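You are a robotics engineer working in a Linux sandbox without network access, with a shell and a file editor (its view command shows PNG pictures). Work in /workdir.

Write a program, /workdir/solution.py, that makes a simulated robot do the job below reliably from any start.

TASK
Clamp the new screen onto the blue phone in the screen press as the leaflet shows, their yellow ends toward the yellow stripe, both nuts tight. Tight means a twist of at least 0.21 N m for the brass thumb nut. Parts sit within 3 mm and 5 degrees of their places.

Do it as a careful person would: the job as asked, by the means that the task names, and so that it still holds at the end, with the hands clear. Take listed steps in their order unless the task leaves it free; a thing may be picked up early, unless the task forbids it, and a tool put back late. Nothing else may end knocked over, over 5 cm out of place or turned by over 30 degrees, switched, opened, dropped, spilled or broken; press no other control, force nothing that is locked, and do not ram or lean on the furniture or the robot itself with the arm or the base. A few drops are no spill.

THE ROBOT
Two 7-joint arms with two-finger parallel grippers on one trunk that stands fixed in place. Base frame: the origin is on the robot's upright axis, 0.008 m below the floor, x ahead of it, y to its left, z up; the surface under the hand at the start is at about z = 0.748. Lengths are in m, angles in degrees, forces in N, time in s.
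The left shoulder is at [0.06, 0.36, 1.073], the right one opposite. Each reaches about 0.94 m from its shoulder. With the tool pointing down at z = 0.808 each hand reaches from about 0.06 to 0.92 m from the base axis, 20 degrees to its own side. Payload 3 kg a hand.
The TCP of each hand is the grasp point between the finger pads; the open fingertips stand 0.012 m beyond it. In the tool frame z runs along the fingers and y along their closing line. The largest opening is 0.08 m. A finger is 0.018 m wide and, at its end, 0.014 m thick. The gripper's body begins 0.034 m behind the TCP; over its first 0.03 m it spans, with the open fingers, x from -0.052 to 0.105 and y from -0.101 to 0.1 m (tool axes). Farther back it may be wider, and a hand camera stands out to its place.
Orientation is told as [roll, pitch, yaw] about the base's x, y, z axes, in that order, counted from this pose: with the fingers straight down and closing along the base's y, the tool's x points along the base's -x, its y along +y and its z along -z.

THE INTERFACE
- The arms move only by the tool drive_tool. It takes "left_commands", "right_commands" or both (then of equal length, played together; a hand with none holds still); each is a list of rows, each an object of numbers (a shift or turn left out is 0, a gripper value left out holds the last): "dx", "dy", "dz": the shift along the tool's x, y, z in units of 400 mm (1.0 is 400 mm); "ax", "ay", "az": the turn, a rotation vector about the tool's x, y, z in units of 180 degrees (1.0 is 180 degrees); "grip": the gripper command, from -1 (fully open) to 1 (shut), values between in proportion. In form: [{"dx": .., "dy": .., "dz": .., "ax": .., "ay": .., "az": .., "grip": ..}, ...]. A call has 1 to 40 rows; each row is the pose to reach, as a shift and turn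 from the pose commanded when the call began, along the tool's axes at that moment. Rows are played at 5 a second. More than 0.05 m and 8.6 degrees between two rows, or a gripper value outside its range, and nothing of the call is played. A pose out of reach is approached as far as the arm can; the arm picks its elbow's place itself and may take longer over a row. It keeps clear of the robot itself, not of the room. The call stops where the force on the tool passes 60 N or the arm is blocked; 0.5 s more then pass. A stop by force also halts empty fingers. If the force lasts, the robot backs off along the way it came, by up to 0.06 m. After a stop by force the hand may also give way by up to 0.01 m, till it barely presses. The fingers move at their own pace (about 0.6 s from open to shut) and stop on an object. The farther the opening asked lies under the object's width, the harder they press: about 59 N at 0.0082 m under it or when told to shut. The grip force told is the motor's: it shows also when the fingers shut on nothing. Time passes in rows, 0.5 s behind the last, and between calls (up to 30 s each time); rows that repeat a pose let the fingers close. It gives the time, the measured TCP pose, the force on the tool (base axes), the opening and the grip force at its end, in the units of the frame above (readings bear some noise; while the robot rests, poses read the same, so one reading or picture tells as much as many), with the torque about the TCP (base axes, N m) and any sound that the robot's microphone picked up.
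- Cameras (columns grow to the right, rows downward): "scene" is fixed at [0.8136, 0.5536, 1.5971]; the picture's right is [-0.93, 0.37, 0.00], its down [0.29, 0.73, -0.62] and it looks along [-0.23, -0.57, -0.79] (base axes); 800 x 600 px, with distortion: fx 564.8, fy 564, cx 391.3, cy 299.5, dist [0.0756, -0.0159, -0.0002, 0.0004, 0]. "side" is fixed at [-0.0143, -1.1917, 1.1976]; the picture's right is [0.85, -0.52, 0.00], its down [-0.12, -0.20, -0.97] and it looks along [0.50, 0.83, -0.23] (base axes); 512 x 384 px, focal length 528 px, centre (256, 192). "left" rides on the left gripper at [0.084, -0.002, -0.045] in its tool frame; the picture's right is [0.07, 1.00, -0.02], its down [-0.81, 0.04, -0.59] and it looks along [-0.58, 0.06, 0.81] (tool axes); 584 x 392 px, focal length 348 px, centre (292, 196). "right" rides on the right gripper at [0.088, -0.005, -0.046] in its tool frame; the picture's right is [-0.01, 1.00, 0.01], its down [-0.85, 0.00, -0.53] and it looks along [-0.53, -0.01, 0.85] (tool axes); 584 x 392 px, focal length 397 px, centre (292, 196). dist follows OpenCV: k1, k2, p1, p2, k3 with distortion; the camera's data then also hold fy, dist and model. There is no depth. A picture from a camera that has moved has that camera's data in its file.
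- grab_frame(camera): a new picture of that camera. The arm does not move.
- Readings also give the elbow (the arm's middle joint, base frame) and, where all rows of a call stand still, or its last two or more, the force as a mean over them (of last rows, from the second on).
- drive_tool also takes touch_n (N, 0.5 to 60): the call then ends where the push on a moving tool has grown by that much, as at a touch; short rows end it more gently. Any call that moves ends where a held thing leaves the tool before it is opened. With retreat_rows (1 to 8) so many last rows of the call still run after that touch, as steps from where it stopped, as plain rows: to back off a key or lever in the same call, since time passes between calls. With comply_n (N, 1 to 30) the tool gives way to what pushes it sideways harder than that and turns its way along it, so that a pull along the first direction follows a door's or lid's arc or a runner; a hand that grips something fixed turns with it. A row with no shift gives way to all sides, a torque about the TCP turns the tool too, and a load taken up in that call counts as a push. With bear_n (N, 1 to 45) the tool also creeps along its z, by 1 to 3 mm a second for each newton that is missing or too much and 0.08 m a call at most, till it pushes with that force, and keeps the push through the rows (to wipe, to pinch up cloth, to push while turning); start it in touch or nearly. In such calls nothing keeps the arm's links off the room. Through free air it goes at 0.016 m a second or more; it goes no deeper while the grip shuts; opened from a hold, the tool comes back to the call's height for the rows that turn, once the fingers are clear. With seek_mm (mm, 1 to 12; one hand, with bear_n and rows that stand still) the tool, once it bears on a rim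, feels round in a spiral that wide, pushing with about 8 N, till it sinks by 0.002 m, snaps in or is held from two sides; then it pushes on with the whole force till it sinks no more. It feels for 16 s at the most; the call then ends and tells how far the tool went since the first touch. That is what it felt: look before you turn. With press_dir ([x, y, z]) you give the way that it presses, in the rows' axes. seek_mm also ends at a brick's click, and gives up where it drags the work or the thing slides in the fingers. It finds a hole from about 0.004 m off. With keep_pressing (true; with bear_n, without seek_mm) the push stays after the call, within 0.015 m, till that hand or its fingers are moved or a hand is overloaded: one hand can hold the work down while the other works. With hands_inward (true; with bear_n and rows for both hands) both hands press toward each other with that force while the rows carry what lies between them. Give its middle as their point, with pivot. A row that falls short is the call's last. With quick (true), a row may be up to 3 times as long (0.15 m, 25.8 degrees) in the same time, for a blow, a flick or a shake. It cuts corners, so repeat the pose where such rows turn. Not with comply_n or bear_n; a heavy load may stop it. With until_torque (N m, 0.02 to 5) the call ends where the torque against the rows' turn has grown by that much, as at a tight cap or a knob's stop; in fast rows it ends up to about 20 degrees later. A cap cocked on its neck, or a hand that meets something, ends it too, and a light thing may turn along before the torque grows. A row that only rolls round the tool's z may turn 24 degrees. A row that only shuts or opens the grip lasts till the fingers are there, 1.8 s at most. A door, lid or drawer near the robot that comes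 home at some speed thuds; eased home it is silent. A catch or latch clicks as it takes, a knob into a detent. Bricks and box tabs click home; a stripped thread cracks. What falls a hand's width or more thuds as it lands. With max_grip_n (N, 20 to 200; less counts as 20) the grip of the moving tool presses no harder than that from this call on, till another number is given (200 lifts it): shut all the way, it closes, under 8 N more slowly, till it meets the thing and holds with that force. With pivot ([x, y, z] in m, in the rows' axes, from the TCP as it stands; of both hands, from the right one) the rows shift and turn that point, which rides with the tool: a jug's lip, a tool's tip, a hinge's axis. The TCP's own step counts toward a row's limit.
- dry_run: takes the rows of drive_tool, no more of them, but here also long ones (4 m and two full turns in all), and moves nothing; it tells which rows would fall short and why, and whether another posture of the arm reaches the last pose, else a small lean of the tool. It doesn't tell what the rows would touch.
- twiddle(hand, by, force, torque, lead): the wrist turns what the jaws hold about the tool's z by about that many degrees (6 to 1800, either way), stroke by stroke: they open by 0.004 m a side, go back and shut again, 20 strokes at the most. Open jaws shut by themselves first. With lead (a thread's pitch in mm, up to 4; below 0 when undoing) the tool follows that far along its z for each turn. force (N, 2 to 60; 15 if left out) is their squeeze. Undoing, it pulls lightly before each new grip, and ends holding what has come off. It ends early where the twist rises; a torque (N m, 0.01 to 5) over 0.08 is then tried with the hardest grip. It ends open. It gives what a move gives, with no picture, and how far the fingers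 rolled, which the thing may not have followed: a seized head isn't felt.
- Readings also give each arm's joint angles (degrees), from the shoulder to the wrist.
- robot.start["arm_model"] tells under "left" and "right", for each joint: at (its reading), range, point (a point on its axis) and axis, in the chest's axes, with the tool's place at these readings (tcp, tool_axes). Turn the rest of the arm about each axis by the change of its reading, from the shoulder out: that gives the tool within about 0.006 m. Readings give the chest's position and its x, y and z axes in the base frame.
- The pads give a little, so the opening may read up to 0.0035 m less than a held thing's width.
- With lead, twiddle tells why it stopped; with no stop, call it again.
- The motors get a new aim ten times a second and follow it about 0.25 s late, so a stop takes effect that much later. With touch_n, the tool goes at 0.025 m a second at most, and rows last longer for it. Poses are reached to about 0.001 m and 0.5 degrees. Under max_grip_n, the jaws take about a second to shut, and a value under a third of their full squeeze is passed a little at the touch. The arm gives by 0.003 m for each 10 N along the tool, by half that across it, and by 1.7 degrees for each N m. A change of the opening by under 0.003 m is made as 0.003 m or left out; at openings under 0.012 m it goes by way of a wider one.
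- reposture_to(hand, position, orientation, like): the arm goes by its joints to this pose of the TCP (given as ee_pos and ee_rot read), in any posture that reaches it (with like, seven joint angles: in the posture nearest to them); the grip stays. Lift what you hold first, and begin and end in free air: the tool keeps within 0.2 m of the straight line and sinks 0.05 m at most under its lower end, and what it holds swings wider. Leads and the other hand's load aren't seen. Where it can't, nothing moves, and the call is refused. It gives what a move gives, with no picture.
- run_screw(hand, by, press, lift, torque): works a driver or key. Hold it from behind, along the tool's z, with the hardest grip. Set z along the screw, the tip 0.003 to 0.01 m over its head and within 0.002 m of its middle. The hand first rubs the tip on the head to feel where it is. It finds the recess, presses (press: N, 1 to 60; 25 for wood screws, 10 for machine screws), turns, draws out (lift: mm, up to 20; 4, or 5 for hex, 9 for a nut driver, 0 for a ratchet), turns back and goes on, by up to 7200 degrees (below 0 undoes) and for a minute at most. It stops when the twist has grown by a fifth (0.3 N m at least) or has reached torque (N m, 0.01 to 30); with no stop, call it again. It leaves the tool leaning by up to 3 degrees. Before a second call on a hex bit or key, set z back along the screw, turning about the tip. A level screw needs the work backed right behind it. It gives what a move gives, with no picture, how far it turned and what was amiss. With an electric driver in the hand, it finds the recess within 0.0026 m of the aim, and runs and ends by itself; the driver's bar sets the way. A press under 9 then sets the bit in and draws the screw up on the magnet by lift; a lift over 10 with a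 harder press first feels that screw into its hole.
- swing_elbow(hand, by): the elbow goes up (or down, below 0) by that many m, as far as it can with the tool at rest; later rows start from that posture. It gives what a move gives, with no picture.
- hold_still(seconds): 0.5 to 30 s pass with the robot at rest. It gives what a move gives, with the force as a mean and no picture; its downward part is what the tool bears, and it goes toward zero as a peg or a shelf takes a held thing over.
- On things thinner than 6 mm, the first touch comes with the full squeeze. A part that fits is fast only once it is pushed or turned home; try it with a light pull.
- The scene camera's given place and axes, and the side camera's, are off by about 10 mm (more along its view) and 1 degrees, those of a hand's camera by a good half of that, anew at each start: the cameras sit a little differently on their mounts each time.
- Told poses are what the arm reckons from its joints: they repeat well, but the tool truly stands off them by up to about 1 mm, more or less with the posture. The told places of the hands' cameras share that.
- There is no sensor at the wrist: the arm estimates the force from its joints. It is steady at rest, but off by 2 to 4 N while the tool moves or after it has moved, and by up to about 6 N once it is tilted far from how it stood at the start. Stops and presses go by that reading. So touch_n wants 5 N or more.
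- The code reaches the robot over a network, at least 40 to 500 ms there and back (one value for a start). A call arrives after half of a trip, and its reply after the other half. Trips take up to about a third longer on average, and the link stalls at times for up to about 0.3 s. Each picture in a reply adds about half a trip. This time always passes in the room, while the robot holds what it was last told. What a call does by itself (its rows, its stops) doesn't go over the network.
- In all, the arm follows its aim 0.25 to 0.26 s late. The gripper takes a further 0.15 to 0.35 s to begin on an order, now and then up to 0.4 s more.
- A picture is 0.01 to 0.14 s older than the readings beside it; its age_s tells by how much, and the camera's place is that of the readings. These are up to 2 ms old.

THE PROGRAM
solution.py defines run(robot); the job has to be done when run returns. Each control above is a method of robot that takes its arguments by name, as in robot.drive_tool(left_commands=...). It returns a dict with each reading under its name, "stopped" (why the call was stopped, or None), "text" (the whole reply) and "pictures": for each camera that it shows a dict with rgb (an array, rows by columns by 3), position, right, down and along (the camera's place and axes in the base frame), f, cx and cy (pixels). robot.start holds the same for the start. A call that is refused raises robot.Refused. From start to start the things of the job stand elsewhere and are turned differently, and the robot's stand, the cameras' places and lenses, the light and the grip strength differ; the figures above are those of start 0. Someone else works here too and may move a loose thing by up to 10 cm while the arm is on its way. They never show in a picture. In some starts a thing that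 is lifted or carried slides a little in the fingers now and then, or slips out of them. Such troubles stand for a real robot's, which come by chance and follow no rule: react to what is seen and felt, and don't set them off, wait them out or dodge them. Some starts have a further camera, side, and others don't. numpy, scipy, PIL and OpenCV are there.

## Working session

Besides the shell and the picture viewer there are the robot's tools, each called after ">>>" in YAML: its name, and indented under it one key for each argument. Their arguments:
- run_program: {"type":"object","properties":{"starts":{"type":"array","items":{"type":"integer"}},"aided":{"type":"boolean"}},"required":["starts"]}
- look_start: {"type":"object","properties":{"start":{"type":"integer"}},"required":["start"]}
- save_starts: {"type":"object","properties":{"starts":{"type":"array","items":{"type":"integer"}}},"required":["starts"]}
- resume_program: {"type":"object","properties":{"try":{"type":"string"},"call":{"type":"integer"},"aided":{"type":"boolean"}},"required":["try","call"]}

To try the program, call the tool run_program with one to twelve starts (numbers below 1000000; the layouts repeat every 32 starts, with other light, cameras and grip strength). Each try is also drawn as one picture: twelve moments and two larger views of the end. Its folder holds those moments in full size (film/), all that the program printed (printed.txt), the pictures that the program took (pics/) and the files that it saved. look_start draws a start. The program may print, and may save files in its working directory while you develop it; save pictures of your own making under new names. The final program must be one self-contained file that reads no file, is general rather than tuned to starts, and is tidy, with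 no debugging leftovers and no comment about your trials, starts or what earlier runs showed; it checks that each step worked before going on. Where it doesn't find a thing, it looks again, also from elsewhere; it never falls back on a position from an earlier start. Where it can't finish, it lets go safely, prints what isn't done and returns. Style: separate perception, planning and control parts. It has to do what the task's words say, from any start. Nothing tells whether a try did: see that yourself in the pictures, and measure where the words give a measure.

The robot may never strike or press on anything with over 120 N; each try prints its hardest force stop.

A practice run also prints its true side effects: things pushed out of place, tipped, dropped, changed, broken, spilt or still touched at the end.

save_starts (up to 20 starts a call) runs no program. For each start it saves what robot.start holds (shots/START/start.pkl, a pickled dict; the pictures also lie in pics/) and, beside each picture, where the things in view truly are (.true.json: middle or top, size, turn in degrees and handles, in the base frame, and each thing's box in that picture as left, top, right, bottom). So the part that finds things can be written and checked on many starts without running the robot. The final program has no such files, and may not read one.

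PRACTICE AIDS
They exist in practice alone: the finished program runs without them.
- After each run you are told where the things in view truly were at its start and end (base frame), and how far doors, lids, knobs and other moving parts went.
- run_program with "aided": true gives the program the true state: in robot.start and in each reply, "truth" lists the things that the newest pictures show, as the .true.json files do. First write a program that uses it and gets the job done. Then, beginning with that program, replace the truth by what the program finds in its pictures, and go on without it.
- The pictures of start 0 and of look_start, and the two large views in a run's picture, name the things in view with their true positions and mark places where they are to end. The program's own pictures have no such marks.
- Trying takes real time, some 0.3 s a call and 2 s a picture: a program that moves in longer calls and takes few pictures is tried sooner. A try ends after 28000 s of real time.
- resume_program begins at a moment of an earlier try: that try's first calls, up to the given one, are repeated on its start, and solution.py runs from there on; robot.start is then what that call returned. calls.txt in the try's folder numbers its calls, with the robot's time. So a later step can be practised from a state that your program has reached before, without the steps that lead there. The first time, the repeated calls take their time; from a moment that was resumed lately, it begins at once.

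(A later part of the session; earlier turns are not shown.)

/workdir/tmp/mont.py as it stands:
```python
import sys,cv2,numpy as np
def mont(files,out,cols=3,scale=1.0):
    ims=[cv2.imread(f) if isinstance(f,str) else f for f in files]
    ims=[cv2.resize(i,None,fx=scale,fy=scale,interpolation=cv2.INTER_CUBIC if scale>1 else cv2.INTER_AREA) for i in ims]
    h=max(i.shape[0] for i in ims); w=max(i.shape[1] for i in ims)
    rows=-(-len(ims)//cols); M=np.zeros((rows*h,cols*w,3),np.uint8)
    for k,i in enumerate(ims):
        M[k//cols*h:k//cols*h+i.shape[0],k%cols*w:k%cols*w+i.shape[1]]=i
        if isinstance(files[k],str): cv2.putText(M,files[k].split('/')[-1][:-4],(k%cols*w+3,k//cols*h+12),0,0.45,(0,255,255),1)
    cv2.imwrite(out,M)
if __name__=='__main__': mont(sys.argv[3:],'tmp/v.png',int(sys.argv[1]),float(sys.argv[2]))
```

```bash
cd /workdir; d=$(ls -d runs/*_start21|tail -1); ls $d; tail -n +1 $d/printed.txt | head -42
```

```text
calls.txt
film
film.png
pics
printed.txt
solution.py
views.pkl
[11.9, 64.1, 4.6, 26.1, 2.3, 113.8, 15.1] [0.7371, -0.1779, 0.9954] [0.1, 24.7, 0.1]
[14.8, 23.3, 6.0, 103.6, -3.1, 53.2, 22.2] [0.6661, -0.1377, 0.9605] [-0.1, -0.1, -0.1]
[-0.1, 40.2, 10.7, 83.5, 16.3, 69.0, 3.8] [0.7215, -0.1991, 0.9136] [20.1, 14.8, 0.3]
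[26.1, 69.1, 0.0, 27.7, -10.0, 104.6, 23.3] [0.7252, -0.0763, 0.923] [-18.2, 15.3, -0.3]
[18.6, 48.6, 6.5, 63.9, -10.9, 81.9, -18.8] [0.727, -0.1051, 0.9298] [-0.5, 15.1, 45.1]
[15.9, 33.6, -1.9, 87.5, 15.2, 67.8, 52.3] [0.7025, -0.1559, 0.9493] [-0.2, 15.3, -45.0]
[22.1, 22.1, -7.0, 106.9, 23.2, 49.4, 90.9] [0.672, -0.1528, 0.9588] [-0.1, 15.4, -90.1]
[76.9, 36.6, -61.8, 114.3, 56.6, 45.4, 118.6] [0.6535, -0.1348, 0.9397] [0.3, 14.9, -135.1]
[89.1, 69.6, -85.5, 112.3, 85.8, 70.6, 118.8] [0.6538, -0.1292, 0.936] [0.2, 15.0, -143.0]
[89.7, 75.9, -88.9, 112.6, 90.5, 75.9, 118.8] [0.6524, -0.1282, 0.9354] [0.2, 15.1, -143.1]
[89.7, 75.9, -88.9, 112.6, 90.5, 75.9, 118.8] [0.6524, -0.1282, 0.9354] [0.2, 15.1, -143.1]
[89.7, 75.9, -88.9, 112.6, 90.5, 75.9, 118.8] [0.6524, -0.1282, 0.9354] [0.2, 15.1, -143.1]
[78.0, 77.3, -81.1, 95.1, 87.9, 82.7, 73.3] [0.679, -0.0827, 0.8738] [0.3, 10.2, -89.9]
[74.4, 80.4, -82.0, 83.2, 79.2, 83.5, -7.4] [0.6997, -0.0614, 0.8776] [-0.2, 0.2, 0.0]
[35.4, 85.7, -71.9, 24.1, 75.7, 104.9, 12.8] [0.7378, -0.061, 0.8516] [-0.1, 18.6, 0.1]
[68.5, 62.4, -68.9, 102.5, 93.1, 80.0, 58.6] [0.6783, -0.1266, 0.8641] [-0.3, 30.2, -90.5]
[27.4, 33.4, 4.6, 116.4, 100.3, -17.8, 105.5] [0.6175, -0.1797, 0.8349] [0.1, 30.4, -179.9]
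[11.1, 42.1, 17.1, 91.9, 142.8, -32.7, 51.2] [0.6358, -0.18, 0.8448] [0.0, 20.9, 180.0]
[7.5, 42.8, 14.1, 87.2, 162.6, -32.7, 6.7] [0.645, -0.1906, 0.8513] [2.0, 19.0, -156.8]
[4.0, 43.6, 18.2, 86.7, 160.8, -33.3, -0.9] [0.6468, -0.1912, 0.8514] [3.2, 18.9, -148.8]
[2.3, 44.1, 18.8, 86.2, 164.1, -33.0, -9.1] [0.6485, -0.1918, 0.8503] [2.8, 19.3, -144.5]
[-7.9, 45.9, 28.1, 86.4, 163.5, -32.9, -23.4] [0.6523, -0.2059, 0.8521] [2.1, 21.6, -134.7]
130.3 0.0799
133.9 0.0601
137.5 0.04
141.1 0.0202
144.7 0.0
fix 148.3 [-145.6   53.    19. ] [0.4, -2.5, 0.4] [-0.7, -0.9, -0.1]
    149.8 [-145.6   53.    19. ] [0.4, -2.5, 0.4] [-0.7, -0.9, -0.1]
fix 150.9 [-142.4   51.1   17.1] [0.4, -2.5, 1.2] [-0.6, 0.1, -1.2]
    152.3 [-142.4   51.1   17.2] [0.4, -2.5, 1.2] [-0.5, 0.1, -1.1]
fix 153.4 [-138.3   49.    15.7] [0.4, -2.5, 1.7] [-0.5, -2.0, 0.8]
    154.8 [-138.3   49.1   15.8] [0.4, -2.5, 1.7] [-0.6, -1.9, 0.7]
fix 156.0 [-134.5   47.    13.6] [0.4, -2.5, 2.2] [-0.7, -0.2, 0.4]
    157.4 [-134.6   47.1   13.7] [0.4, -2.5, 2.2] [-0.8, -0.2, 0.5]
fix 158.5 [-131.3   45.7   12.6] [0.4, -2.5, 2.7] [-1.5, 0.3, 0.6]
    159.9 [-131.4   45.8   12.8] [0.4, -2.5, 2.7] [-1.5, 0.3, 0.6]
fix 161.1 [-127.6   43.8   10.5] [0.4, -2.5, 3.2] [1.4, -0.7, -0.3]
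    162.5 [-127.7   43.8   10.6] [0.4, -2.5, 3.2] [1.3, -0.6, -0.2]
t: 162.5
left_ee_pos: [0.4501, 0.4502, 1.0997]
left_ee_rot: [0.0, 0.0, 0.0]
```

```bash
cd /workdir; cat > tmp/base.py <<'E'
import numpy as np, cv2, pickle
from scipy.spatial.transform import Rotation as Rot
R0=np.diag([-1.,1,-1])
SH={'left':np.array([.06,.36,1.073]),'right':np.array([.06,-.36,1.073])}
def rpy(r,p,y): return Rot.from_euler('xyz',[r,p,y],degrees=True).as_matrix()@R0
def split(h,p,R):
    up=-R[:,2]; ax=np.cross([0,0,1],up); s=np.linalg.norm(ax); l=ax/max(s,1e-12)*np.arctan2(s,up[2])
    M=Rot.from_rotvec(-l).as_matrix()@R@R0; y=np.degrees(np.arctan2(M[1,0],M[0,0]))
    d=p+.207*up-SH[h]; az=np.degrees(np.arctan2(d[1],d[0]))
    return l,az+(y-az+135)%360-135
def join(l,y): return Rot.from_rotvec(l).as_matrix()@rpy(0,0,y)
class B:
    def __init__(s,robot): s.r=robot; s.last=robot.start; s.n=0
    def pose(s,h): return np.array(s.last[h+'_ee_pos']), rpy(*s.last[h+'_ee_rot'])
    def go(s,h,p,R,grip=None,step=0.045,**kw):
        p=np.array(p,float); p0,Ra=s.pose(h); d=Ra.T@(p-p0); l0,y0=split(h,p0,Ra); l1,y1=split(h,p,R)
        n=int(max(1,np.ceil(np.linalg.norm(d)/step),np.ceil(np.hypot(np.degrees(np.linalg.norm(l1-l0)),y1-y0)/7.5)))
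        rows=[]
        for i in range(1,n+1):
            a=i/n; rv=Rot.from_matrix(Ra.T@join(l0+(l1-l0)*a,y0+(y1-y0)*a)).as_rotvec()
            row=dict(zip(('dx','dy','dz','ax','ay','az'),map(float,np.r_[d*a/0.4,rv/np.pi])))
            if grip is not None: row['grip']=grip
            rows.append(row)
        s.last=s.r.drive_tool(**{h+'_commands':rows},**kw); return s.last
    def pic(s,c):
        r=s.r.grab_frame(camera=c); return r['pictures'][c]
    def look(s,h,target,dist,yaw,pitch,roll=0,tag=''):
        c=s.r.start['pictures'][h]; p0=np.array(s.r.start[h+'_ee_pos']); Ra=rpy(*s.r.start[h+'_ee_rot'])
        cp=Ra.T@(c['position']-p0); ca=Ra.T@(c['along']-0.15*c['down']); ca/=np.linalg.norm(ca)
        R=rpy(roll,pitch,yaw); p=np.array(target)-R@(cp+ca*dist)
        r=s.go(h,p,R); print(tag,np.round((r[h+'_ee_pos']-p)*1000,1),r[h+'_joint angles'],r['stopped']); return s.snap(h,tag)
    def snap(s,h,tag=''):
        c=s.pic(h)
        c.update(tag=tag,hand=h,reading={k:v for k,v in s.last.items() if k not in('pictures','text')}); s.log=getattr(s,'log',[])+[c]; return c
    def save(s): pickle.dump(s.log,open('views.pkl','wb'))
E
cat tmp/base.py > solution.py; cat >> solution.py <<'E'
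def run(robot):
    b=B(robot); T=robot.start['truth']
    b.go('left',[0.45,0.45,1.1],rpy(0,0,0))
    c=np.array([0.69,-0.12,0.745])
    for d,yaw,pitch,roll in ((.32,0,20,0),(.28,0,0,0),(.25,0,15,20),(.25,0,10,-15),(.27,-45,15,0),(.28,-80,15,0),(.25,45,15,0),(.25,90,15,0),(.26,135,15,0),(.24,180,15,0),(.2,180,30,0)):
        b.look('right',c,d,yaw,pitch,roll,'press')
    for dy in (.07,-.07):
        for d,yaw,pitch in ((.17,180,30),(.18,180,0),(.19,90,10),(.19,0,0),(.17,0,20),(.2,90,30)):
            b.look('right',c+[0,dy,0],d,yaw,pitch,0,'press')
    for t in T:
        if any(k in t['name'] for k in('phone','white','pad')):
            for d,yaw,pitch in ((.18,90,30),(.16,0,30),(.18,0,5)):
                b.look('right',t['centre'],d,yaw,pitch,0,t['name'])
    b.go('right',[0.4,-0.3,0.85],rpy(0,0,0))
    for g in (-1,-.5,0,.5,1):
        b.last=robot.drive_tool(right_commands=[{'grip':g}]); print(b.last['t'],b.last['right_opening']); b.snap('right','fingers')
    for tgt in (np.array([0.55,-0.25,0.85]),np.array([0.78,-0.15,0.85])):
      for i in range(5):
        r=b.go('right',tgt,rpy(0,0,20),grip=-1); print('fix',r['t'],np.round((np.array(r['right_ee_pos'])-tgt)*1000,1),r['right_ee_rot'],r['right_wrist_force'])
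    b.go('right',[0.45,-0.4,1.05],rpy(0,0,0))
    done=set()
    for t in T[2:]:
        if any(k in t['name'] for k in('stop','nut','bar')) and t['name'] not in done:
            done.add(t['name'])
            for d,yaw,pitch in ((.2,0,10),(.14,90,30),(.13,180,30),(.15,180,-5),(.2,90,0)):
                b.look('left',t['centre'],d+.05*('bar' in t['name']),yaw,pitch,0,t['name'])
    b.go('left',[0.55,0.15,1.0],rpy(0,-40,-90))
    for yaw in (0,90,180):
        b.go('right',[0.55,-0.15,0.85],rpy(0,0,yaw)); b.snap('left','hand')
    b.save()
E
```

```text
(no output)
```

>>> run_program:
  starts: [21]
  aided: true

```text
start 21: the program crashed; ended at 185 s after 114 calls; force stops 0; side effects: none; picture: runs/005_start21/film.png
truly, at the start (base frame, m): corner stop middle [0.81, 0.228, 0.741], turned -120.0 degrees; corner stop middle [0.714, 0.076, 0.741], turned -59.0 degrees; corner stop middle [0.717, 0.178, 0.741], turned -79.0 degrees; corner stop middle [0.737, 0.26, 0.741], turned -79.0 degrees; screenless blue phone middle [0.563, -0.381, 0.755], turned -63.0 degrees; new white screen middle [0.654, -0.352, 0.753], turned -70.0 degrees; red press pad middle [0.286, -0.179, 0.737], turned 103.0 degrees; black pressure bar middle [0.493, 0.148, 0.737], turned -62.0 degrees; brass thumb nut middle [0.528, -0.095, 0.74], turned 172.0 degrees; brass thumb nut middle [0.63, 0.06, 0.74], turned -169.0 degrees; ribbed parts rest middle [0.609, -0.368, 0.742], turned -75.0 degrees; cleaning alcohol bottle middle [0.708, -0.627, 0.803], turned 40.0 degrees
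truly, at the end (base frame, m): corner stop middle [0.81, 0.228, 0.741], turned -120.0 degrees; corner stop middle [0.714, 0.076, 0.741], turned -59.0 degrees; corner stop middle [0.717, 0.178, 0.741], turned -79.0 degrees; corner stop middle [0.737, 0.26, 0.741], turned -79.0 degrees; screenless blue phone middle [0.563, -0.381, 0.755], turned -63.0 degrees; new white screen middle [0.654, -0.352, 0.753], turned -70.0 degrees; red press pad middle [0.286, -0.179, 0.737], turned 103.0 degrees; black pressure bar middle [0.493, 0.148, 0.737], turned -62.0 degrees; brass thumb nut middle [0.528, -0.095, 0.74], turned 172.0 degrees; brass thumb nut middle [0.63, 0.06, 0.74], turned -169.0 degrees; ribbed parts rest middle [0.609, -0.368, 0.742], turned -75.0 degrees; leaflet middle [0.89, -0.052, 0.857], turned -93.0 degrees; cleaning alcohol bottle middle [0.708, -0.627, 0.803], turned 40.0 degrees
-1.2, -0.6]
fix 128.2 [-0.1 -0.5  0.6] [0.0, 0.3, 20.3] [-2.1, -0.7, -0.3]
fix 131.1 [ 0.9 -0.8  1.2] [0.0, -0.2, 19.9] [-1.6, 0.0, 0.4]
fix 132.2 [-0.1 -0.3 -0.2] [0.0, -0.2, 19.8] [-1.4, 0.6, 1.4]
fix 133.3 [-0.5  0.8 -0.4] [0.0, -0.2, 20.3] [-2.0, -0.3, 0.0]
fix 134.5 [ 0.3 -0.4 -0.2] [0.0, 0.4, 19.8] [-4.2, -0.8, 1.8]
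fix 135.6 [ 0.1 -0.2  0.8] [0.0, -0.2, 20.3] [-1.8, -1.0, -0.6]
corner stop [ 0.3 -0.4  0.8] [12.9, 49.0, 2.2, 71.4, 0.9, 69.6, 14.3] None
corner stop [ 1.1  1.2 -0.9] [1.5, 43.9, 3.3, 97.5, 41.6, 44.3, 61.9] None
corner stop [-0.7  0.1  0.3] [40.0, 42.8, -10.9, 111.3, 95.0, -9.0, 116.6] None
corner stop [-36.2  -0.8 -37.4] [8.5, 51.0, 21.3, 85.9, 133.1, -32.7, 56.8] None
corner stop [-56.3  -8.2 -72. ] [17.9, 51.0, 3.8, 78.5, 163.2, -33.0, 21.9] None
black pressure bar [ 140.1   37.6 -109.2] [16.6, 49.6, 6.1, 80.9, 160.7, -33.0, 16.6] None
black pressure bar [-2.   0.5  1.5] [-42.8, 48.2, 56.4, 114.6, 164.2, -32.6, -75.2] None
black pressure bar [ 1.5 -0.9 -0.5] [93.4, 27.8, -49.7, 137.6, 164.8, -4.4, 65.6] None
black pressure bar [-27.9   0.9 -17.2] [22.6, 26.1, 9.5, 115.7, 164.7, -32.3, 43.1] None
black pressure bar [-32.4  13.6 -61.2] [21.5, 26.0, 10.8, 115.8, 164.2, -32.5, 40.3] None
brass thumb nut [-93.5 246.4 -15.8] [20.8, 26.8, 12.1, 114.9, 163.3, -32.8, 37.2] None
brass thumb nut [ 0.3 -0.7  1. ] [-0.2, 62.1, 46.9, 83.8, 156.2, -32.8, -49.4] None
brass thumb nut [ 9.3 12.7  0.7] [49.2, 48.5, 13.7, 96.1, 116.9, -32.5, -209.2] None
Traceback (most recent call last):
  File "solution.py", line 61, in run
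    b.look('left',t['centre'],d+.05*('bar' in t['name']),yaw,pitch,0,t['name'])
    ~~~~~~^^^^^^^^^^^^^^^^^^^^^^^^^^^^^^^^^^^^^^^^^^^^^^^^^^^^^^^^^^^^^^^^^^^^^
  File "solution.py", line 31, in look
    r=s.go(h,p,R); print(tag,np.round((r[h+'_ee_pos']-p)*1000,1),r[h+'_joint angles'],r['stopped']); return s.snap(h,tag)
  File "solution.py", line 24, in go
    s.last=s.r.drive_tool(**{h+'_commands':rows},**kw); return s.last
           ~~~~~~~~~~~~~~^^^^^^^^^^^^^^^^^^^^^^^^^^^^^
Refused: the rows must be a list of 1 to 40 entries
```

```bash
cd /workdir; d=$(ls -d runs/*_start21|tail -1); ls $d; tail -n +1 $d/printed.txt | head -48; python3 - <<E
import pickle,sys
sys.path.insert(0,'tmp')
from mont import mont
v=pickle.load(open('$d/views.pkl','rb'))
print([(i,c['tag']) for i,c in enumerate(v)][22:])
mont([v[i]['rgb'][...,::-1] for i in (0,1,7,10,11,12,15,17,18)],'tmp/v.png',3,1.1)
mont([v[i]['rgb'][...,::-1] for i in (24,27,30,32,34,36,39,40,44,49,50,52)],'tmp/v2.png',3,1.1)
E
```

```text
calls.txt
film
film.png
pics
printed.txt
solution.py
press [-0.1  0.2  0.6] [13.2, 55.5, 6.9, 41.8, 0.4, 101.8, 18.0] None
press [ 0.5 -0.7 -0.3] [14.3, 23.4, 6.4, 103.5, -3.2, 53.4, 22.1] None
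press [-0.8  0.1  0.7] [-0.2, 40.2, 11.0, 83.3, 15.9, 69.3, 4.4] None
press [ 0.1 -0.6  0.2] [24.3, 47.1, 1.8, 66.4, -10.9, 81.9, 27.4] None
press [ 0.4  1.4 -0.8] [13.4, 33.4, 1.2, 87.9, 13.7, 67.1, 53.4] None
press [-0.1 -0.3  0.6] [17.6, 24.0, -2.9, 103.0, 20.2, 53.7, 83.0] None
press [-0.7 -0.2 -0.7] [16.7, 48.6, 9.4, 64.3, -13.0, 81.8, -18.0] None
press [0.9 0.4 0.5] [15.7, 40.8, 14.6, 79.8, -24.4, 69.5, -52.0] None
press [ 0.  -0.5  0. ] [7.9, 30.0, 21.7, 99.8, -32.0, 51.8, -88.4] None
press [-0.4  0.5  0.2] [-5.4, 25.7, 30.2, 115.0, -35.1, 32.6, -130.7] None
press [ 0.2 -1.5 -0.2] [14.8, 24.6, 5.2, 123.7, -73.0, 11.5, -91.4] None
press [ 0.6  0.3 -0.1] [20.9, 32.5, 6.6, 114.9, -73.4, 16.9, -85.7] None
press [-0.8  0.   0.2] [1.7, 44.2, 31.5, 91.1, -27.2, 52.6, -137.1] None
press [-0.2 -0.2 -0.1] [21.9, 48.4, 11.6, 74.7, -19.7, 63.8, -50.4] None
press [0.1 1.2 0.8] [24.9, 40.3, 0.2, 88.3, 0.1, 51.3, 25.3] None
press [-4.7 -0.7  3. ] [21.0, 72.0, 2.8, 33.3, 3.8, 91.4, 21.8] None
press [ 1.7 -7.4 -1.3] [36.6, 75.9, -0.9, 25.8, -20.2, 95.9, -45.9] None
press [0.1 0.1 0.9] [18.3, 27.3, -7.5, 123.5, -89.1, 2.7, -79.2] None
press [-0.3  0.  -0.3] [-10.5, 35.1, 29.4, 105.5, -23.4, 45.7, -149.0] None
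press [ 0.6 -0.4  0.5] [11.6, 37.2, 9.3, 94.4, -18.7, 53.6, -58.8] None
press [-0.4  0.1 -0.5] [15.8, 32.6, -2.1, 102.1, 1.6, 45.3, 13.0] None
press [ 0.3  0.5 -0.3] [12.3, 57.5, -0.3, 59.9, 4.2, 82.1, 10.5] None
press [ 0.1 -0.4  0.2] [24.9, 47.6, 3.7, 77.4, -30.3, 73.3, -48.5] None
screenless blue phone [ 0.  -0.1 -0.7] [14.5, 19.8, -1.8, 127.5, -40.3, 47.5, -45.6] None
screenless blue phone [ 0.7 -0.1  1.2] [2.9, 40.1, -6.7, 93.3, 3.0, 76.7, -4.7] None
screenless blue phone [-0.6  0.2 -1.1] [4.4, 16.4, -7.6, 128.0, 2.1, 40.9, -5.1] None
new white screen [ 0.6 -0.5  0.2] [15.5, 32.5, -1.5, 106.4, -34.8, 54.7, -51.9] None
new white screen [-0.1  0.4  0.5] [3.2, 59.2, -5.7, 58.9, 4.4, 91.8, -1.8] None
new white screen [-0.2  0.1  1. ] [8.1, 29.1, -9.0, 107.5, 5.8, 48.9, -4.0] None
red press pad [-0.6 -0.8 -0.4] [40.1, 7.8, 13.3, 148.5, -24.8, 51.8, -15.9] None
red press pad [ 0.7 -0.6 -0.7] [23.1, 11.6, 1.8, 147.0, 15.9, 50.2, 11.8] None
red press pad [-0.1  0.3 -0.6] [27.4, -12.2, 7.8, 170.8, 10.3, 25.6, 25.4] None
113.0 0.0799
115.2 0.0601
117.1 0.04
119.3 0.0202
121.4 0.0
fix 123.8 [0.5 0.3 0.4] [0.0, 0.0, 20.4] [-0.1, -0.7, 0.8]
fix 124.9 [ 0.1  0.6 -0.7] [0.0, -0.2, 19.8] [0.6, -1.9, -1.1]
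fix 126.0 [-0.8 -1.   0.6] [0.0, -0.2, 19.8] [1.0, -1.4, -0.8]
fix 127.1 [ 0.6  0.7 -0.6] [0.0, 0.3, 19.8] [-1.3, -1.2, -0.6]
fix 128.2 [-0.1 -0.5  0.6] [0.0, 0.3, 20.3] [-2.1, -0.7, -0.3]
fix 131.1 [ 0.9 -0.8  1.2] [0.0, -0.2, 19.9] [-1.6, 0.0, 0.4]
fix 132.2 [-0.1 -0.3 -0.2] [0.0, -0.2, 19.8] [-1.4, 0.6, 1.4]
fix 133.3 [-0.5  0.8 -0.4] [0.0, -0.2, 20.3] [-2.0, -0.3, 0.0]
fix 134.5 [ 0.3 -0.4 -0.2] [0.0, 0.4, 19.8] [-4.2, -0.8, 1.8]
fix 135.6 [ 0.1 -0.2  0.8] [0.0, -0.2, 20.3] [-1.8, -1.0, -0.6]
corner stop [ 0.3 -0.4  0.8] [12.9, 49.0, 2.2, 71.4, 0.9, 69.6, 14.3] NoneTraceback (most recent call last):
  File "<stdin>", line 4, in <module>
FileNotFoundError: [Errno 2] No such file or directory: 'runs/005_start21/views.pkl'
```

View /workdir/tmp/v.png

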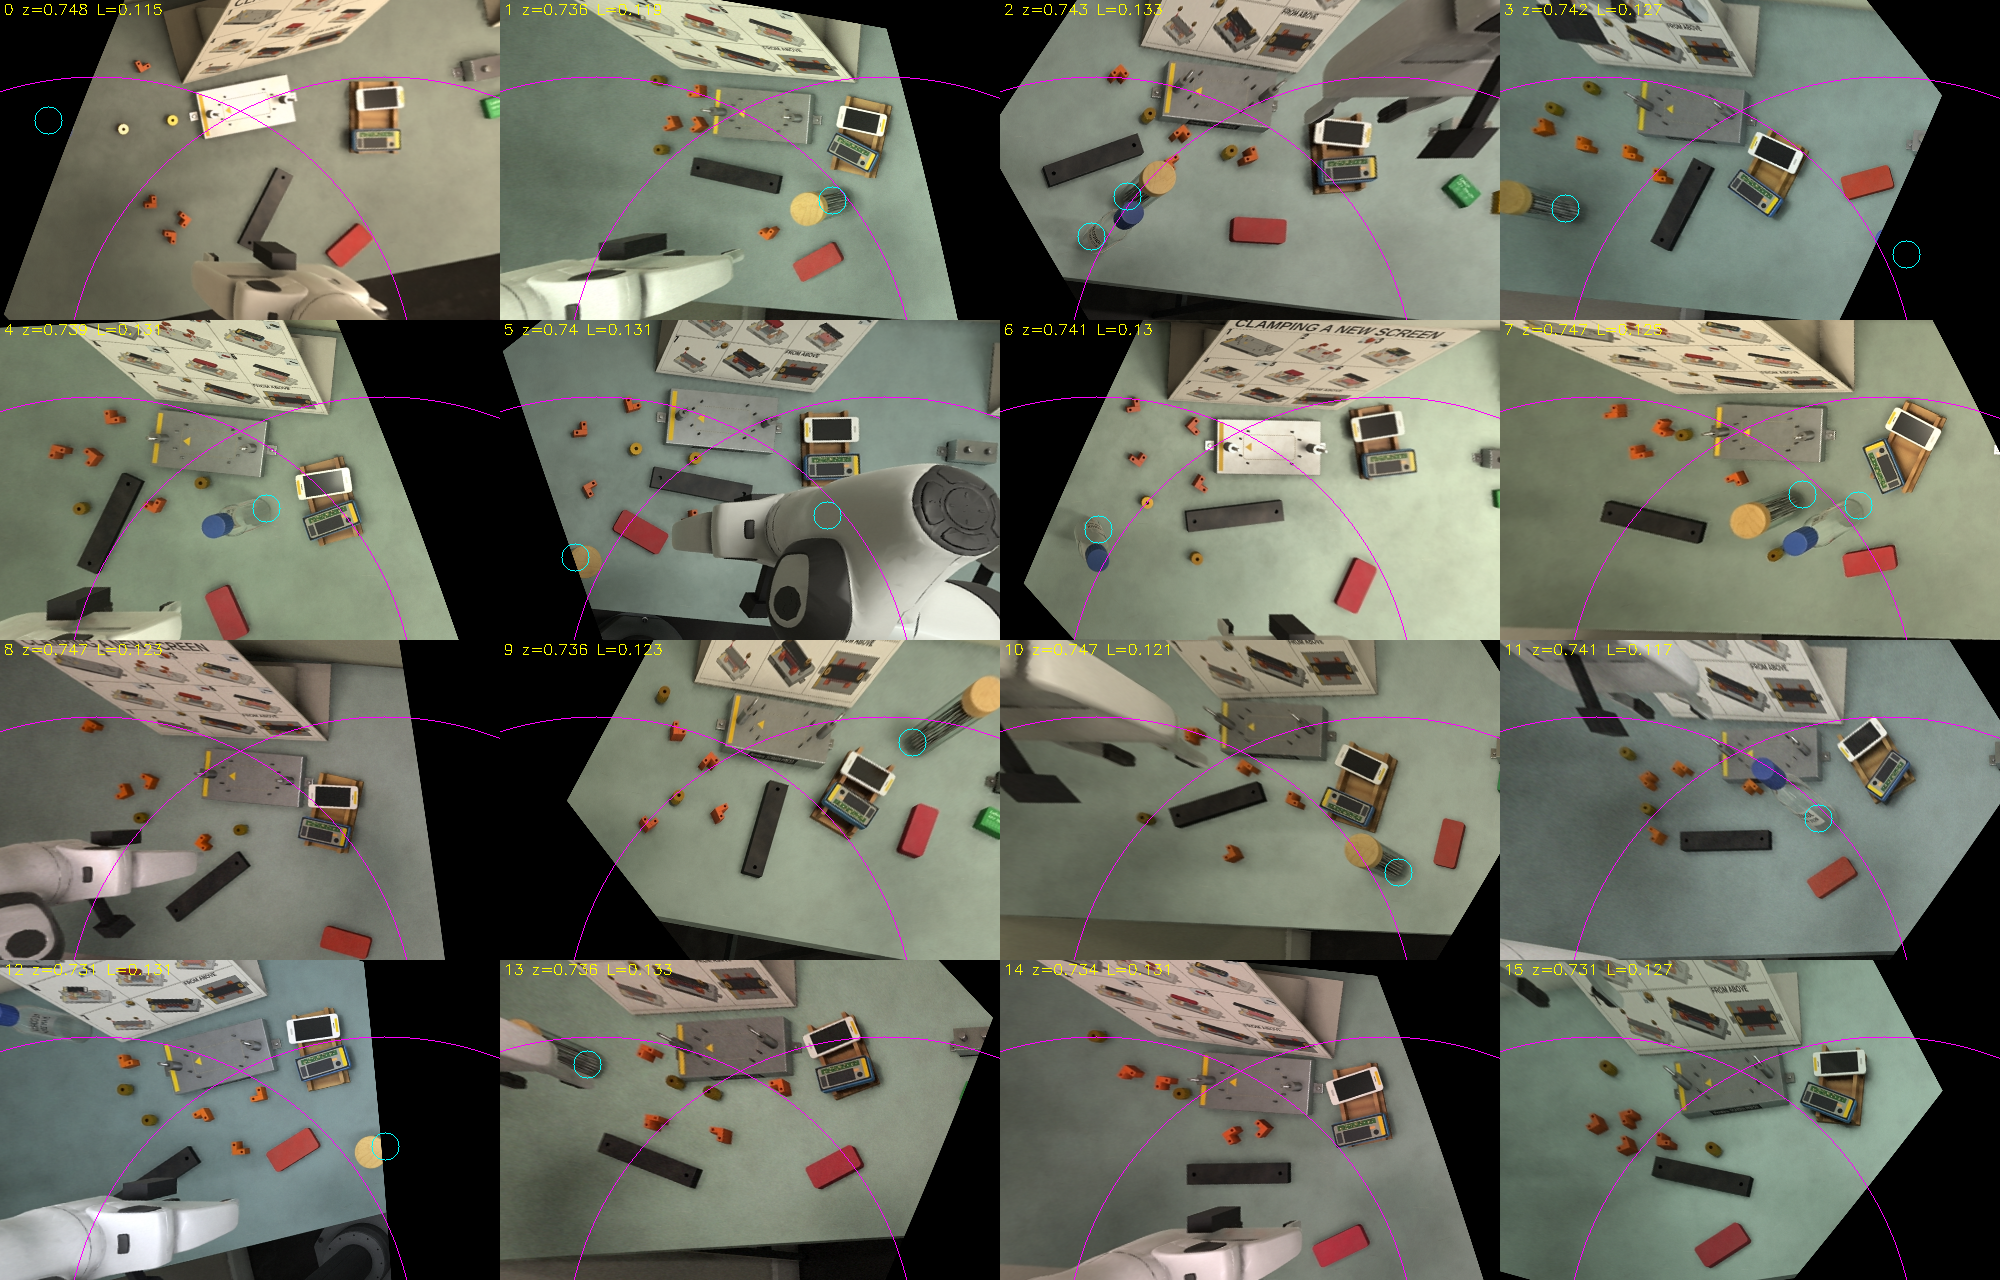

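View /workdir/tmp/v2.png

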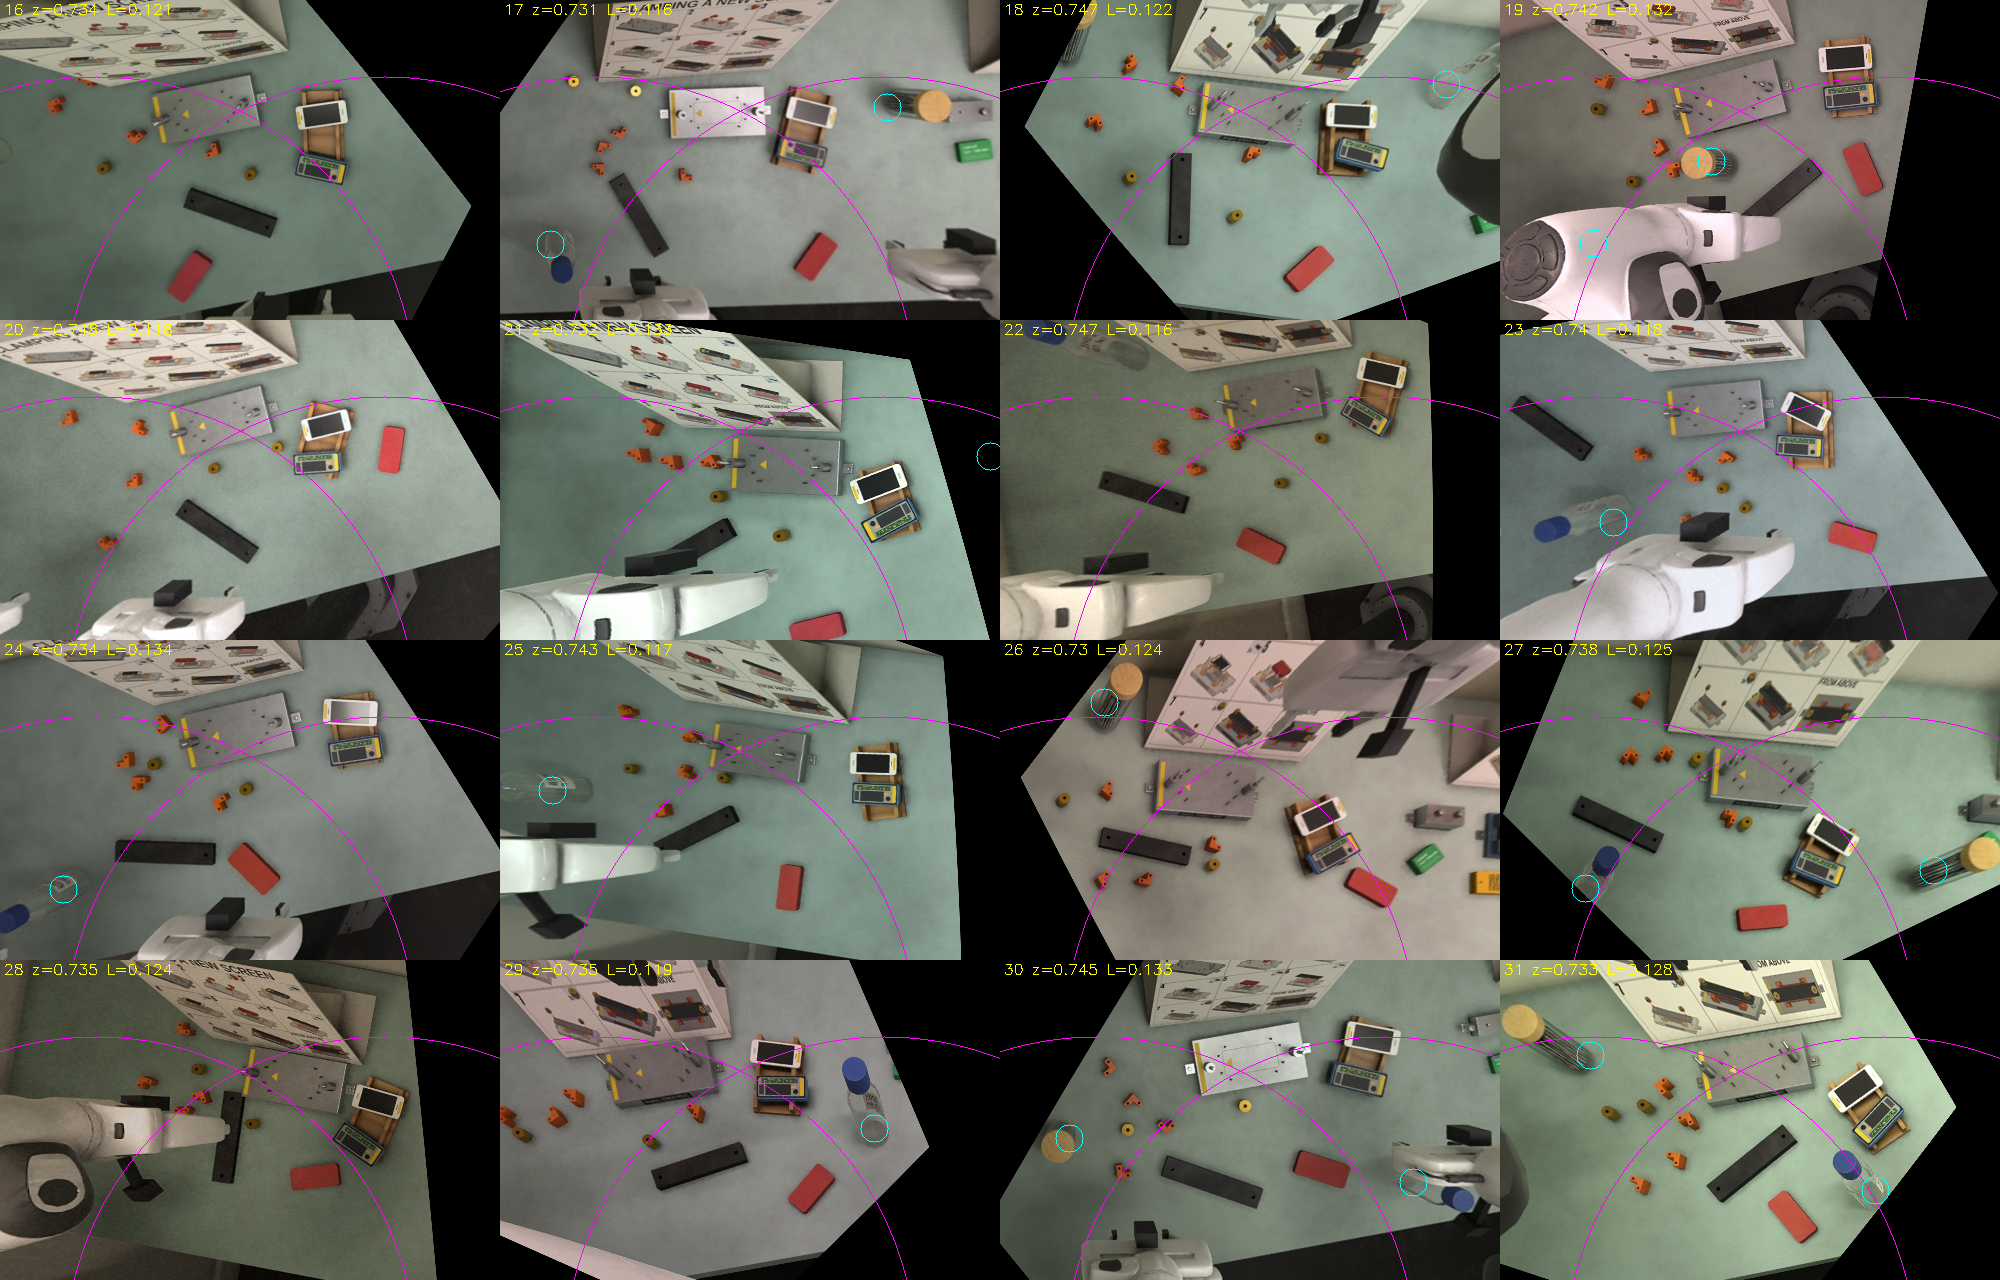

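```bash
cd /workdir; python3 - <<'E'
for f in ('tmp/base.py','solution.py'):
    s=open(f).read()
    s=s.replace("return l,az+(y-az+135)%360-135","o=135 if h=='right' else 225\n    return l,az+(y-az+o)%360-o")
    s=s.replace("((.2,0,10),(.14,90,30),(.13,180,30),(.15,180,-5),(.2,90,0))","((.2,0,10),(.14,-90,30),(.13,180,20),(.15,180,-5),(.2,-90,0))")
    a=s.find("    for tgt in (np"); b=s.find("    b.go('right',[0.45,-0.4,1.05]")
    if a>0: s=s[:a]+'''    for tgt in (np.array([0.78,-0.15,0.85]),):
      r=b.go('right',tgt,rpy(0,0,0),grip=-1); tot=np.zeros(3)
      for d in [(0,0,0)]*3+[(0,.2,0)]*6+[(0,-.2,0)]*6+[(0,0,0)]*2+[(0,0,2)]*6+[(0,0,-12),(0,0,12)]*3+[(.5,0,0)]*4:
        r=b.last=robot.drive_tool(right_commands=[dict(dx=-d[0]/400,dy=d[1]/400,dz=d[2]/400)]); tot+=np.array(d)*[1,1,-1]
        print('fix',d,r['t'],np.round((np.array(r['right_ee_pos'])-tgt)*1000-tot,1),r['right_ee_rot'],r['right_wrist_force'],r['chest position'])
'''+s[b:]
    s=s.replace("print(tag,np.round","0 and print(tag,np.round")
    open(f,'w').write(s)
E
```

```text
(no output)
```

>>> run_program:
  starts: [21]
  aided: true

```text
start 21: the program ran to its end; ended at 239 s after 148 calls; force stops 0; side effects: none; picture: runs/006_start21/film.png
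truly, at the start (base frame, m): corner stop middle [0.81, 0.228, 0.741], turned -120.0 degrees; corner stop middle [0.714, 0.076, 0.741], turned -59.0 degrees; corner stop middle [0.717, 0.178, 0.741], turned -79.0 degrees; corner stop middle [0.737, 0.26, 0.741], turned -79.0 degrees; screenless blue phone middle [0.563, -0.381, 0.755], turned -63.0 degrees; new white screen middle [0.654, -0.352, 0.753], turned -70.0 degrees; red press pad middle [0.286, -0.179, 0.737], turned 103.0 degrees; black pressure bar middle [0.493, 0.148, 0.737], turned -62.0 degrees; brass thumb nut middle [0.528, -0.095, 0.74], turned 172.0 degrees; brass thumb nut middle [0.63, 0.06, 0.74], turned -169.0 degrees; ribbed parts rest middle [0.609, -0.368, 0.742], turned -75.0 degrees; cleaning alcohol bottle middle [0.708, -0.627, 0.803], turned 40.0 degrees
truly, at the end (base frame, m): corner stop middle [0.81, 0.228, 0.741], turned -120.0 degrees; corner stop middle [0.714, 0.076, 0.741], turned -59.0 degrees; corner stop middle [0.717, 0.178, 0.741], turned -79.0 degrees; corner stop middle [0.737, 0.26, 0.741], turned -79.0 degrees; screenless blue phone middle [0.563, -0.381, 0.755], turned -63.0 degrees; new white screen middle [0.654, -0.352, 0.753], turned -70.0 degrees; red press pad middle [0.286, -0.179, 0.737], turned 103.0 degrees; black pressure bar middle [0.493, 0.148, 0.737], turned -62.0 degrees; brass thumb nut middle [0.528, -0.095, 0.74], turned 172.0 degrees; brass thumb nut middle [0.63, 0.06, 0.74], turned -169.0 degrees; ribbed parts rest middle [0.609, -0.368, 0.742], turned -75.0 degrees; leaflet middle [0.89, -0.052, 0.857], turned -93.0 degrees
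0.4  0.6] [0.3, 0.0, -0.3] [-1.6, -1.7, -0.9] [-0.0, 0.0003, 1.0728]
fix (0, 0.2, 0) 136.8 [ 0.5 -0.7  0.6] [0.3, 0.0, -0.3] [-1.6, -1.7, -0.8] [-0.0, 0.0003, 1.0728]
fix (0, -0.2, 0) 137.9 [ 0.5 -0.5  0.6] [0.3, 0.0, -0.3] [-1.6, -1.7, -0.8] [-0.0, 0.0003, 1.0728]
fix (0, -0.2, 0) 139.1 [ 0.5 -0.3  0.6] [0.3, 0.0, -0.3] [-1.6, -1.7, -0.8] [-0.0, 0.0003, 1.0728]
fix (0, -0.2, 0) 140.2 [ 0.5 -0.1  0.6] [0.3, 0.0, -0.3] [-1.6, -1.7, -0.8] [-0.0, 0.0003, 1.0728]
fix (0, -0.2, 0) 141.3 [0.5 0.1 0.6] [0.3, 0.0, -0.3] [-1.6, -1.7, -0.8] [-0.0, 0.0003, 1.0728]
fix (0, -0.2, 0) 142.4 [0.5 0.3 0.6] [0.3, 0.0, -0.3] [-1.6, -1.8, -0.8] [-0.0, 0.0003, 1.0728]
fix (0, -0.2, 0) 143.6 [ 0.8 -0.7  0.7] [0.3, 0.0, -0.3] [-1.8, -1.1, -1.3] [-0.0, 0.0003, 1.0728]
fix (0, 0, 0) 144.7 [ 0.8 -0.6  0.7] [0.3, 0.0, -0.3] [-1.7, -1.1, -1.3] [-0.0, 0.0003, 1.0728]
fix (0, 0, 0) 145.8 [ 0.8 -0.6  0.7] [0.3, 0.0, -0.3] [-1.8, -1.1, -1.3] [-0.0, 0.0003, 1.0728]
fix (0, 0, 2) 146.9 [ 0.5 -0.5  0.4] [0.3, 0.0, -0.3] [-1.0, 0.1, -0.4] [-0.0, 0.0003, 1.0728]
fix (0, 0, 2) 148.1 [ 0.5 -0.4  0.3] [0.3, 0.0, -0.3] [-0.1, 0.1, 1.3] [-0.0, 0.0003, 1.0728]
fix (0, 0, 2) 149.2 [ 0.8 -0.4  0.5] [0.3, 0.0, -0.3] [-0.1, -1.1, 1.3] [-0.0, 0.0003, 1.0728]
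fix (0, 0, 2) 150.3 [ 0.5 -0.3  0.4] [0.3, 0.0, -0.3] [-0.4, -1.2, 1.0] [-0.0, 0.0003, 1.0728]
fix (0, 0, 2) 151.5 [ 0.7 -0.3  0.5] [0.3, 0.0, -0.3] [-0.6, 0.2, -0.9] [-0.0, 0.0003, 1.0728]
fix (0, 0, 2) 152.6 [ 0.9 -0.3  0.6] [0.3, 0.0, -0.3] [-0.5, -0.1, 0.6] [-0.0, 0.0003, 1.0728]
fix (0, 0, -12) 154.0 [-0.2 -0.3  0.7] [0.3, -0.1, -0.3] [-1.0, 0.0, -1.2] [-0.0, 0.0003, 1.0728]
fix (0, 0, 12) 155.1 [ 0.7 -0.   0.9] [0.3, -0.1, -0.3] [-0.4, -0.9, 0.3] [-0.0001, 0.0003, 1.0728]
fix (0, 0, -12) 156.3 [-0.1 -0.2  0.6] [0.3, -0.1, -0.3] [-1.0, -1.2, -2.3] [-0.0001, 0.0003, 1.0728]
fix (0, 0, 12) 157.5 [ 0.1 -0.2  1.1] [0.3, 0.0, -0.3] [-0.9, -0.2, -0.1] [-0.0001, 0.0003, 1.0728]
fix (0, 0, -12) 158.6 [ 0.3 -0.4  0.2] [0.3, 0.0, -0.3] [-2.0, -0.3, 0.3] [0.0001, 0.0003, 1.0728]
fix (0, 0, 12) 159.7 [ 0.3 -0.2  1.2] [0.3, 0.0, -0.3] [-0.1, 0.1, 0.1] [-0.0001, 0.0003, 1.0728]
fix (0.5, 0, 0) 160.8 [-0.1 -0.4  0.3] [0.3, 0.0, -0.3] [0.0, 0.8, -0.2] [-0.0, 0.0003, 1.0728]
fix (0.5, 0, 0) 161.9 [0.4 0.1 0.5] [0.3, 0.0, -0.3] [-0.7, -1.6, 0.3] [-0.0001, 0.0003, 1.0728]
fix (0.5, 0, 0) 163.1 [-0.3 -0.   0.2] [0.3, 0.0, -0.3] [-0.7, -1.6, 0.2] [-0.0, 0.0003, 1.0728]
fix (0.5, 0, 0) 164.2 [ 0.  -0.3  0.5] [0.3, 0.0, -0.3] [-0.5, -0.4, 0.1] [-0.0, 0.0003, 1.0728]
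```

```bash
cd /workdir; rm tmp/v*.png; d=$(ls -d runs/*_start21|tail -1); grep fix $d/printed.txt | head -14; python3 - <<E
import pickle,sys
sys.path.insert(0,'tmp')
from mont import mont
v=pickle.load(open('$d/views.pkl','rb'))
print([(i,c['tag'][:5]) for i,c in enumerate(v)][22:])
mont([v[i]['rgb'][...,::-1] for i in (0,1,7,10,11,12,15,17,18)],'tmp/v.png',3,1.0)
mont([v[i]['rgb'][...,::-1] for i in (24,27,30,32,34,36,39,40,44,49,50,52)],'tmp/v2.png',3,1.0)
E
```

```text
fix (0, 0, 0) 127.6 [-0.1  0.1  0.3] [0.3, 0.0, -0.3] [-1.7, -2.0, -0.5] [-0.0, 0.0003, 1.0728]
fix (0, 0, 0) 128.7 [-0.2  0.1  0.3] [0.3, 0.0, -0.3] [-1.8, -2.0, -0.5] [-0.0, 0.0003, 1.0728]
fix (0, 0, 0) 129.9 [-0.1  0.1  0.3] [0.3, 0.0, -0.3] [-1.7, -1.9, -0.5] [-0.0, 0.0003, 1.0728]
fix (0, 0.2, 0) 131.0 [-0.2 -0.1  0.3] [0.3, 0.0, -0.3] [-1.7, -1.9, -0.5] [-0.0, 0.0003, 1.0728]
fix (0, 0.2, 0) 132.1 [-0.2 -0.3  0.3] [0.3, 0.0, -0.3] [-1.7, -1.9, -0.5] [-0.0, 0.0003, 1.0728]
fix (0, 0.2, 0) 133.3 [-0.1 -0.5  0.3] [0.3, 0.0, -0.3] [-1.8, -1.9, -0.4] [-0.0, 0.0003, 1.0728]
fix (0, 0.2, 0) 134.4 [-0.1 -0.7  0.3] [0.3, 0.0, -0.3] [-1.7, -2.0, -0.5] [-0.0, 0.0003, 1.0728]
fix (0, 0.2, 0) 135.7 [ 0.5 -0.4  0.6] [0.3, 0.0, -0.3] [-1.6, -1.7, -0.9] [-0.0, 0.0003, 1.0728]
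fix (0, 0.2, 0) 136.8 [ 0.5 -0.7  0.6] [0.3, 0.0, -0.3] [-1.6, -1.7, -0.8] [-0.0, 0.0003, 1.0728]
fix (0, -0.2, 0) 137.9 [ 0.5 -0.5  0.6] [0.3, 0.0, -0.3] [-1.6, -1.7, -0.8] [-0.0, 0.0003, 1.0728]
fix (0, -0.2, 0) 139.1 [ 0.5 -0.3  0.6] [0.3, 0.0, -0.3] [-1.6, -1.7, -0.8] [-0.0, 0.0003, 1.0728]
fix (0, -0.2, 0) 140.2 [ 0.5 -0.1  0.6] [0.3, 0.0, -0.3] [-1.6, -1.7, -0.8] [-0.0, 0.0003, 1.0728]
fix (0, -0.2, 0) 141.3 [0.5 0.1 0.6] [0.3, 0.0, -0.3] [-1.6, -1.7, -0.8] [-0.0, 0.0003, 1.0728]
fix (0, -0.2, 0) 142.4 [0.5 0.3 0.6] [0.3, 0.0, -0.3] [-1.6, -1.8, -0.8] [-0.0, 0.0003, 1.0728]
[(22, 'press'), (23, 'scree'), (24, 'scree'), (25, 'scree'), (26, 'new w'), (27, 'new w'), (28, 'new w'), (29, 'red p'), (30, 'red p'), (31, 'red p'), (32, 'finge'), (33, 'finge'), (34, 'finge'), (35, 'finge'), (36, 'finge'), (37, 'corne'), (38, 'corne'), (39, 'corne'), (40, 'corne'), (41, 'corne'), (42, 'black'), (43, 'black'), (44, 'black'), (45, 'black'), (46, 'black'), (47, 'brass'), (48, 'brass'), (49, 'brass'), (50, 'brass'), (51, 'brass'), (52, 'hand'), (53, 'hand'), (54, 'hand')]
```

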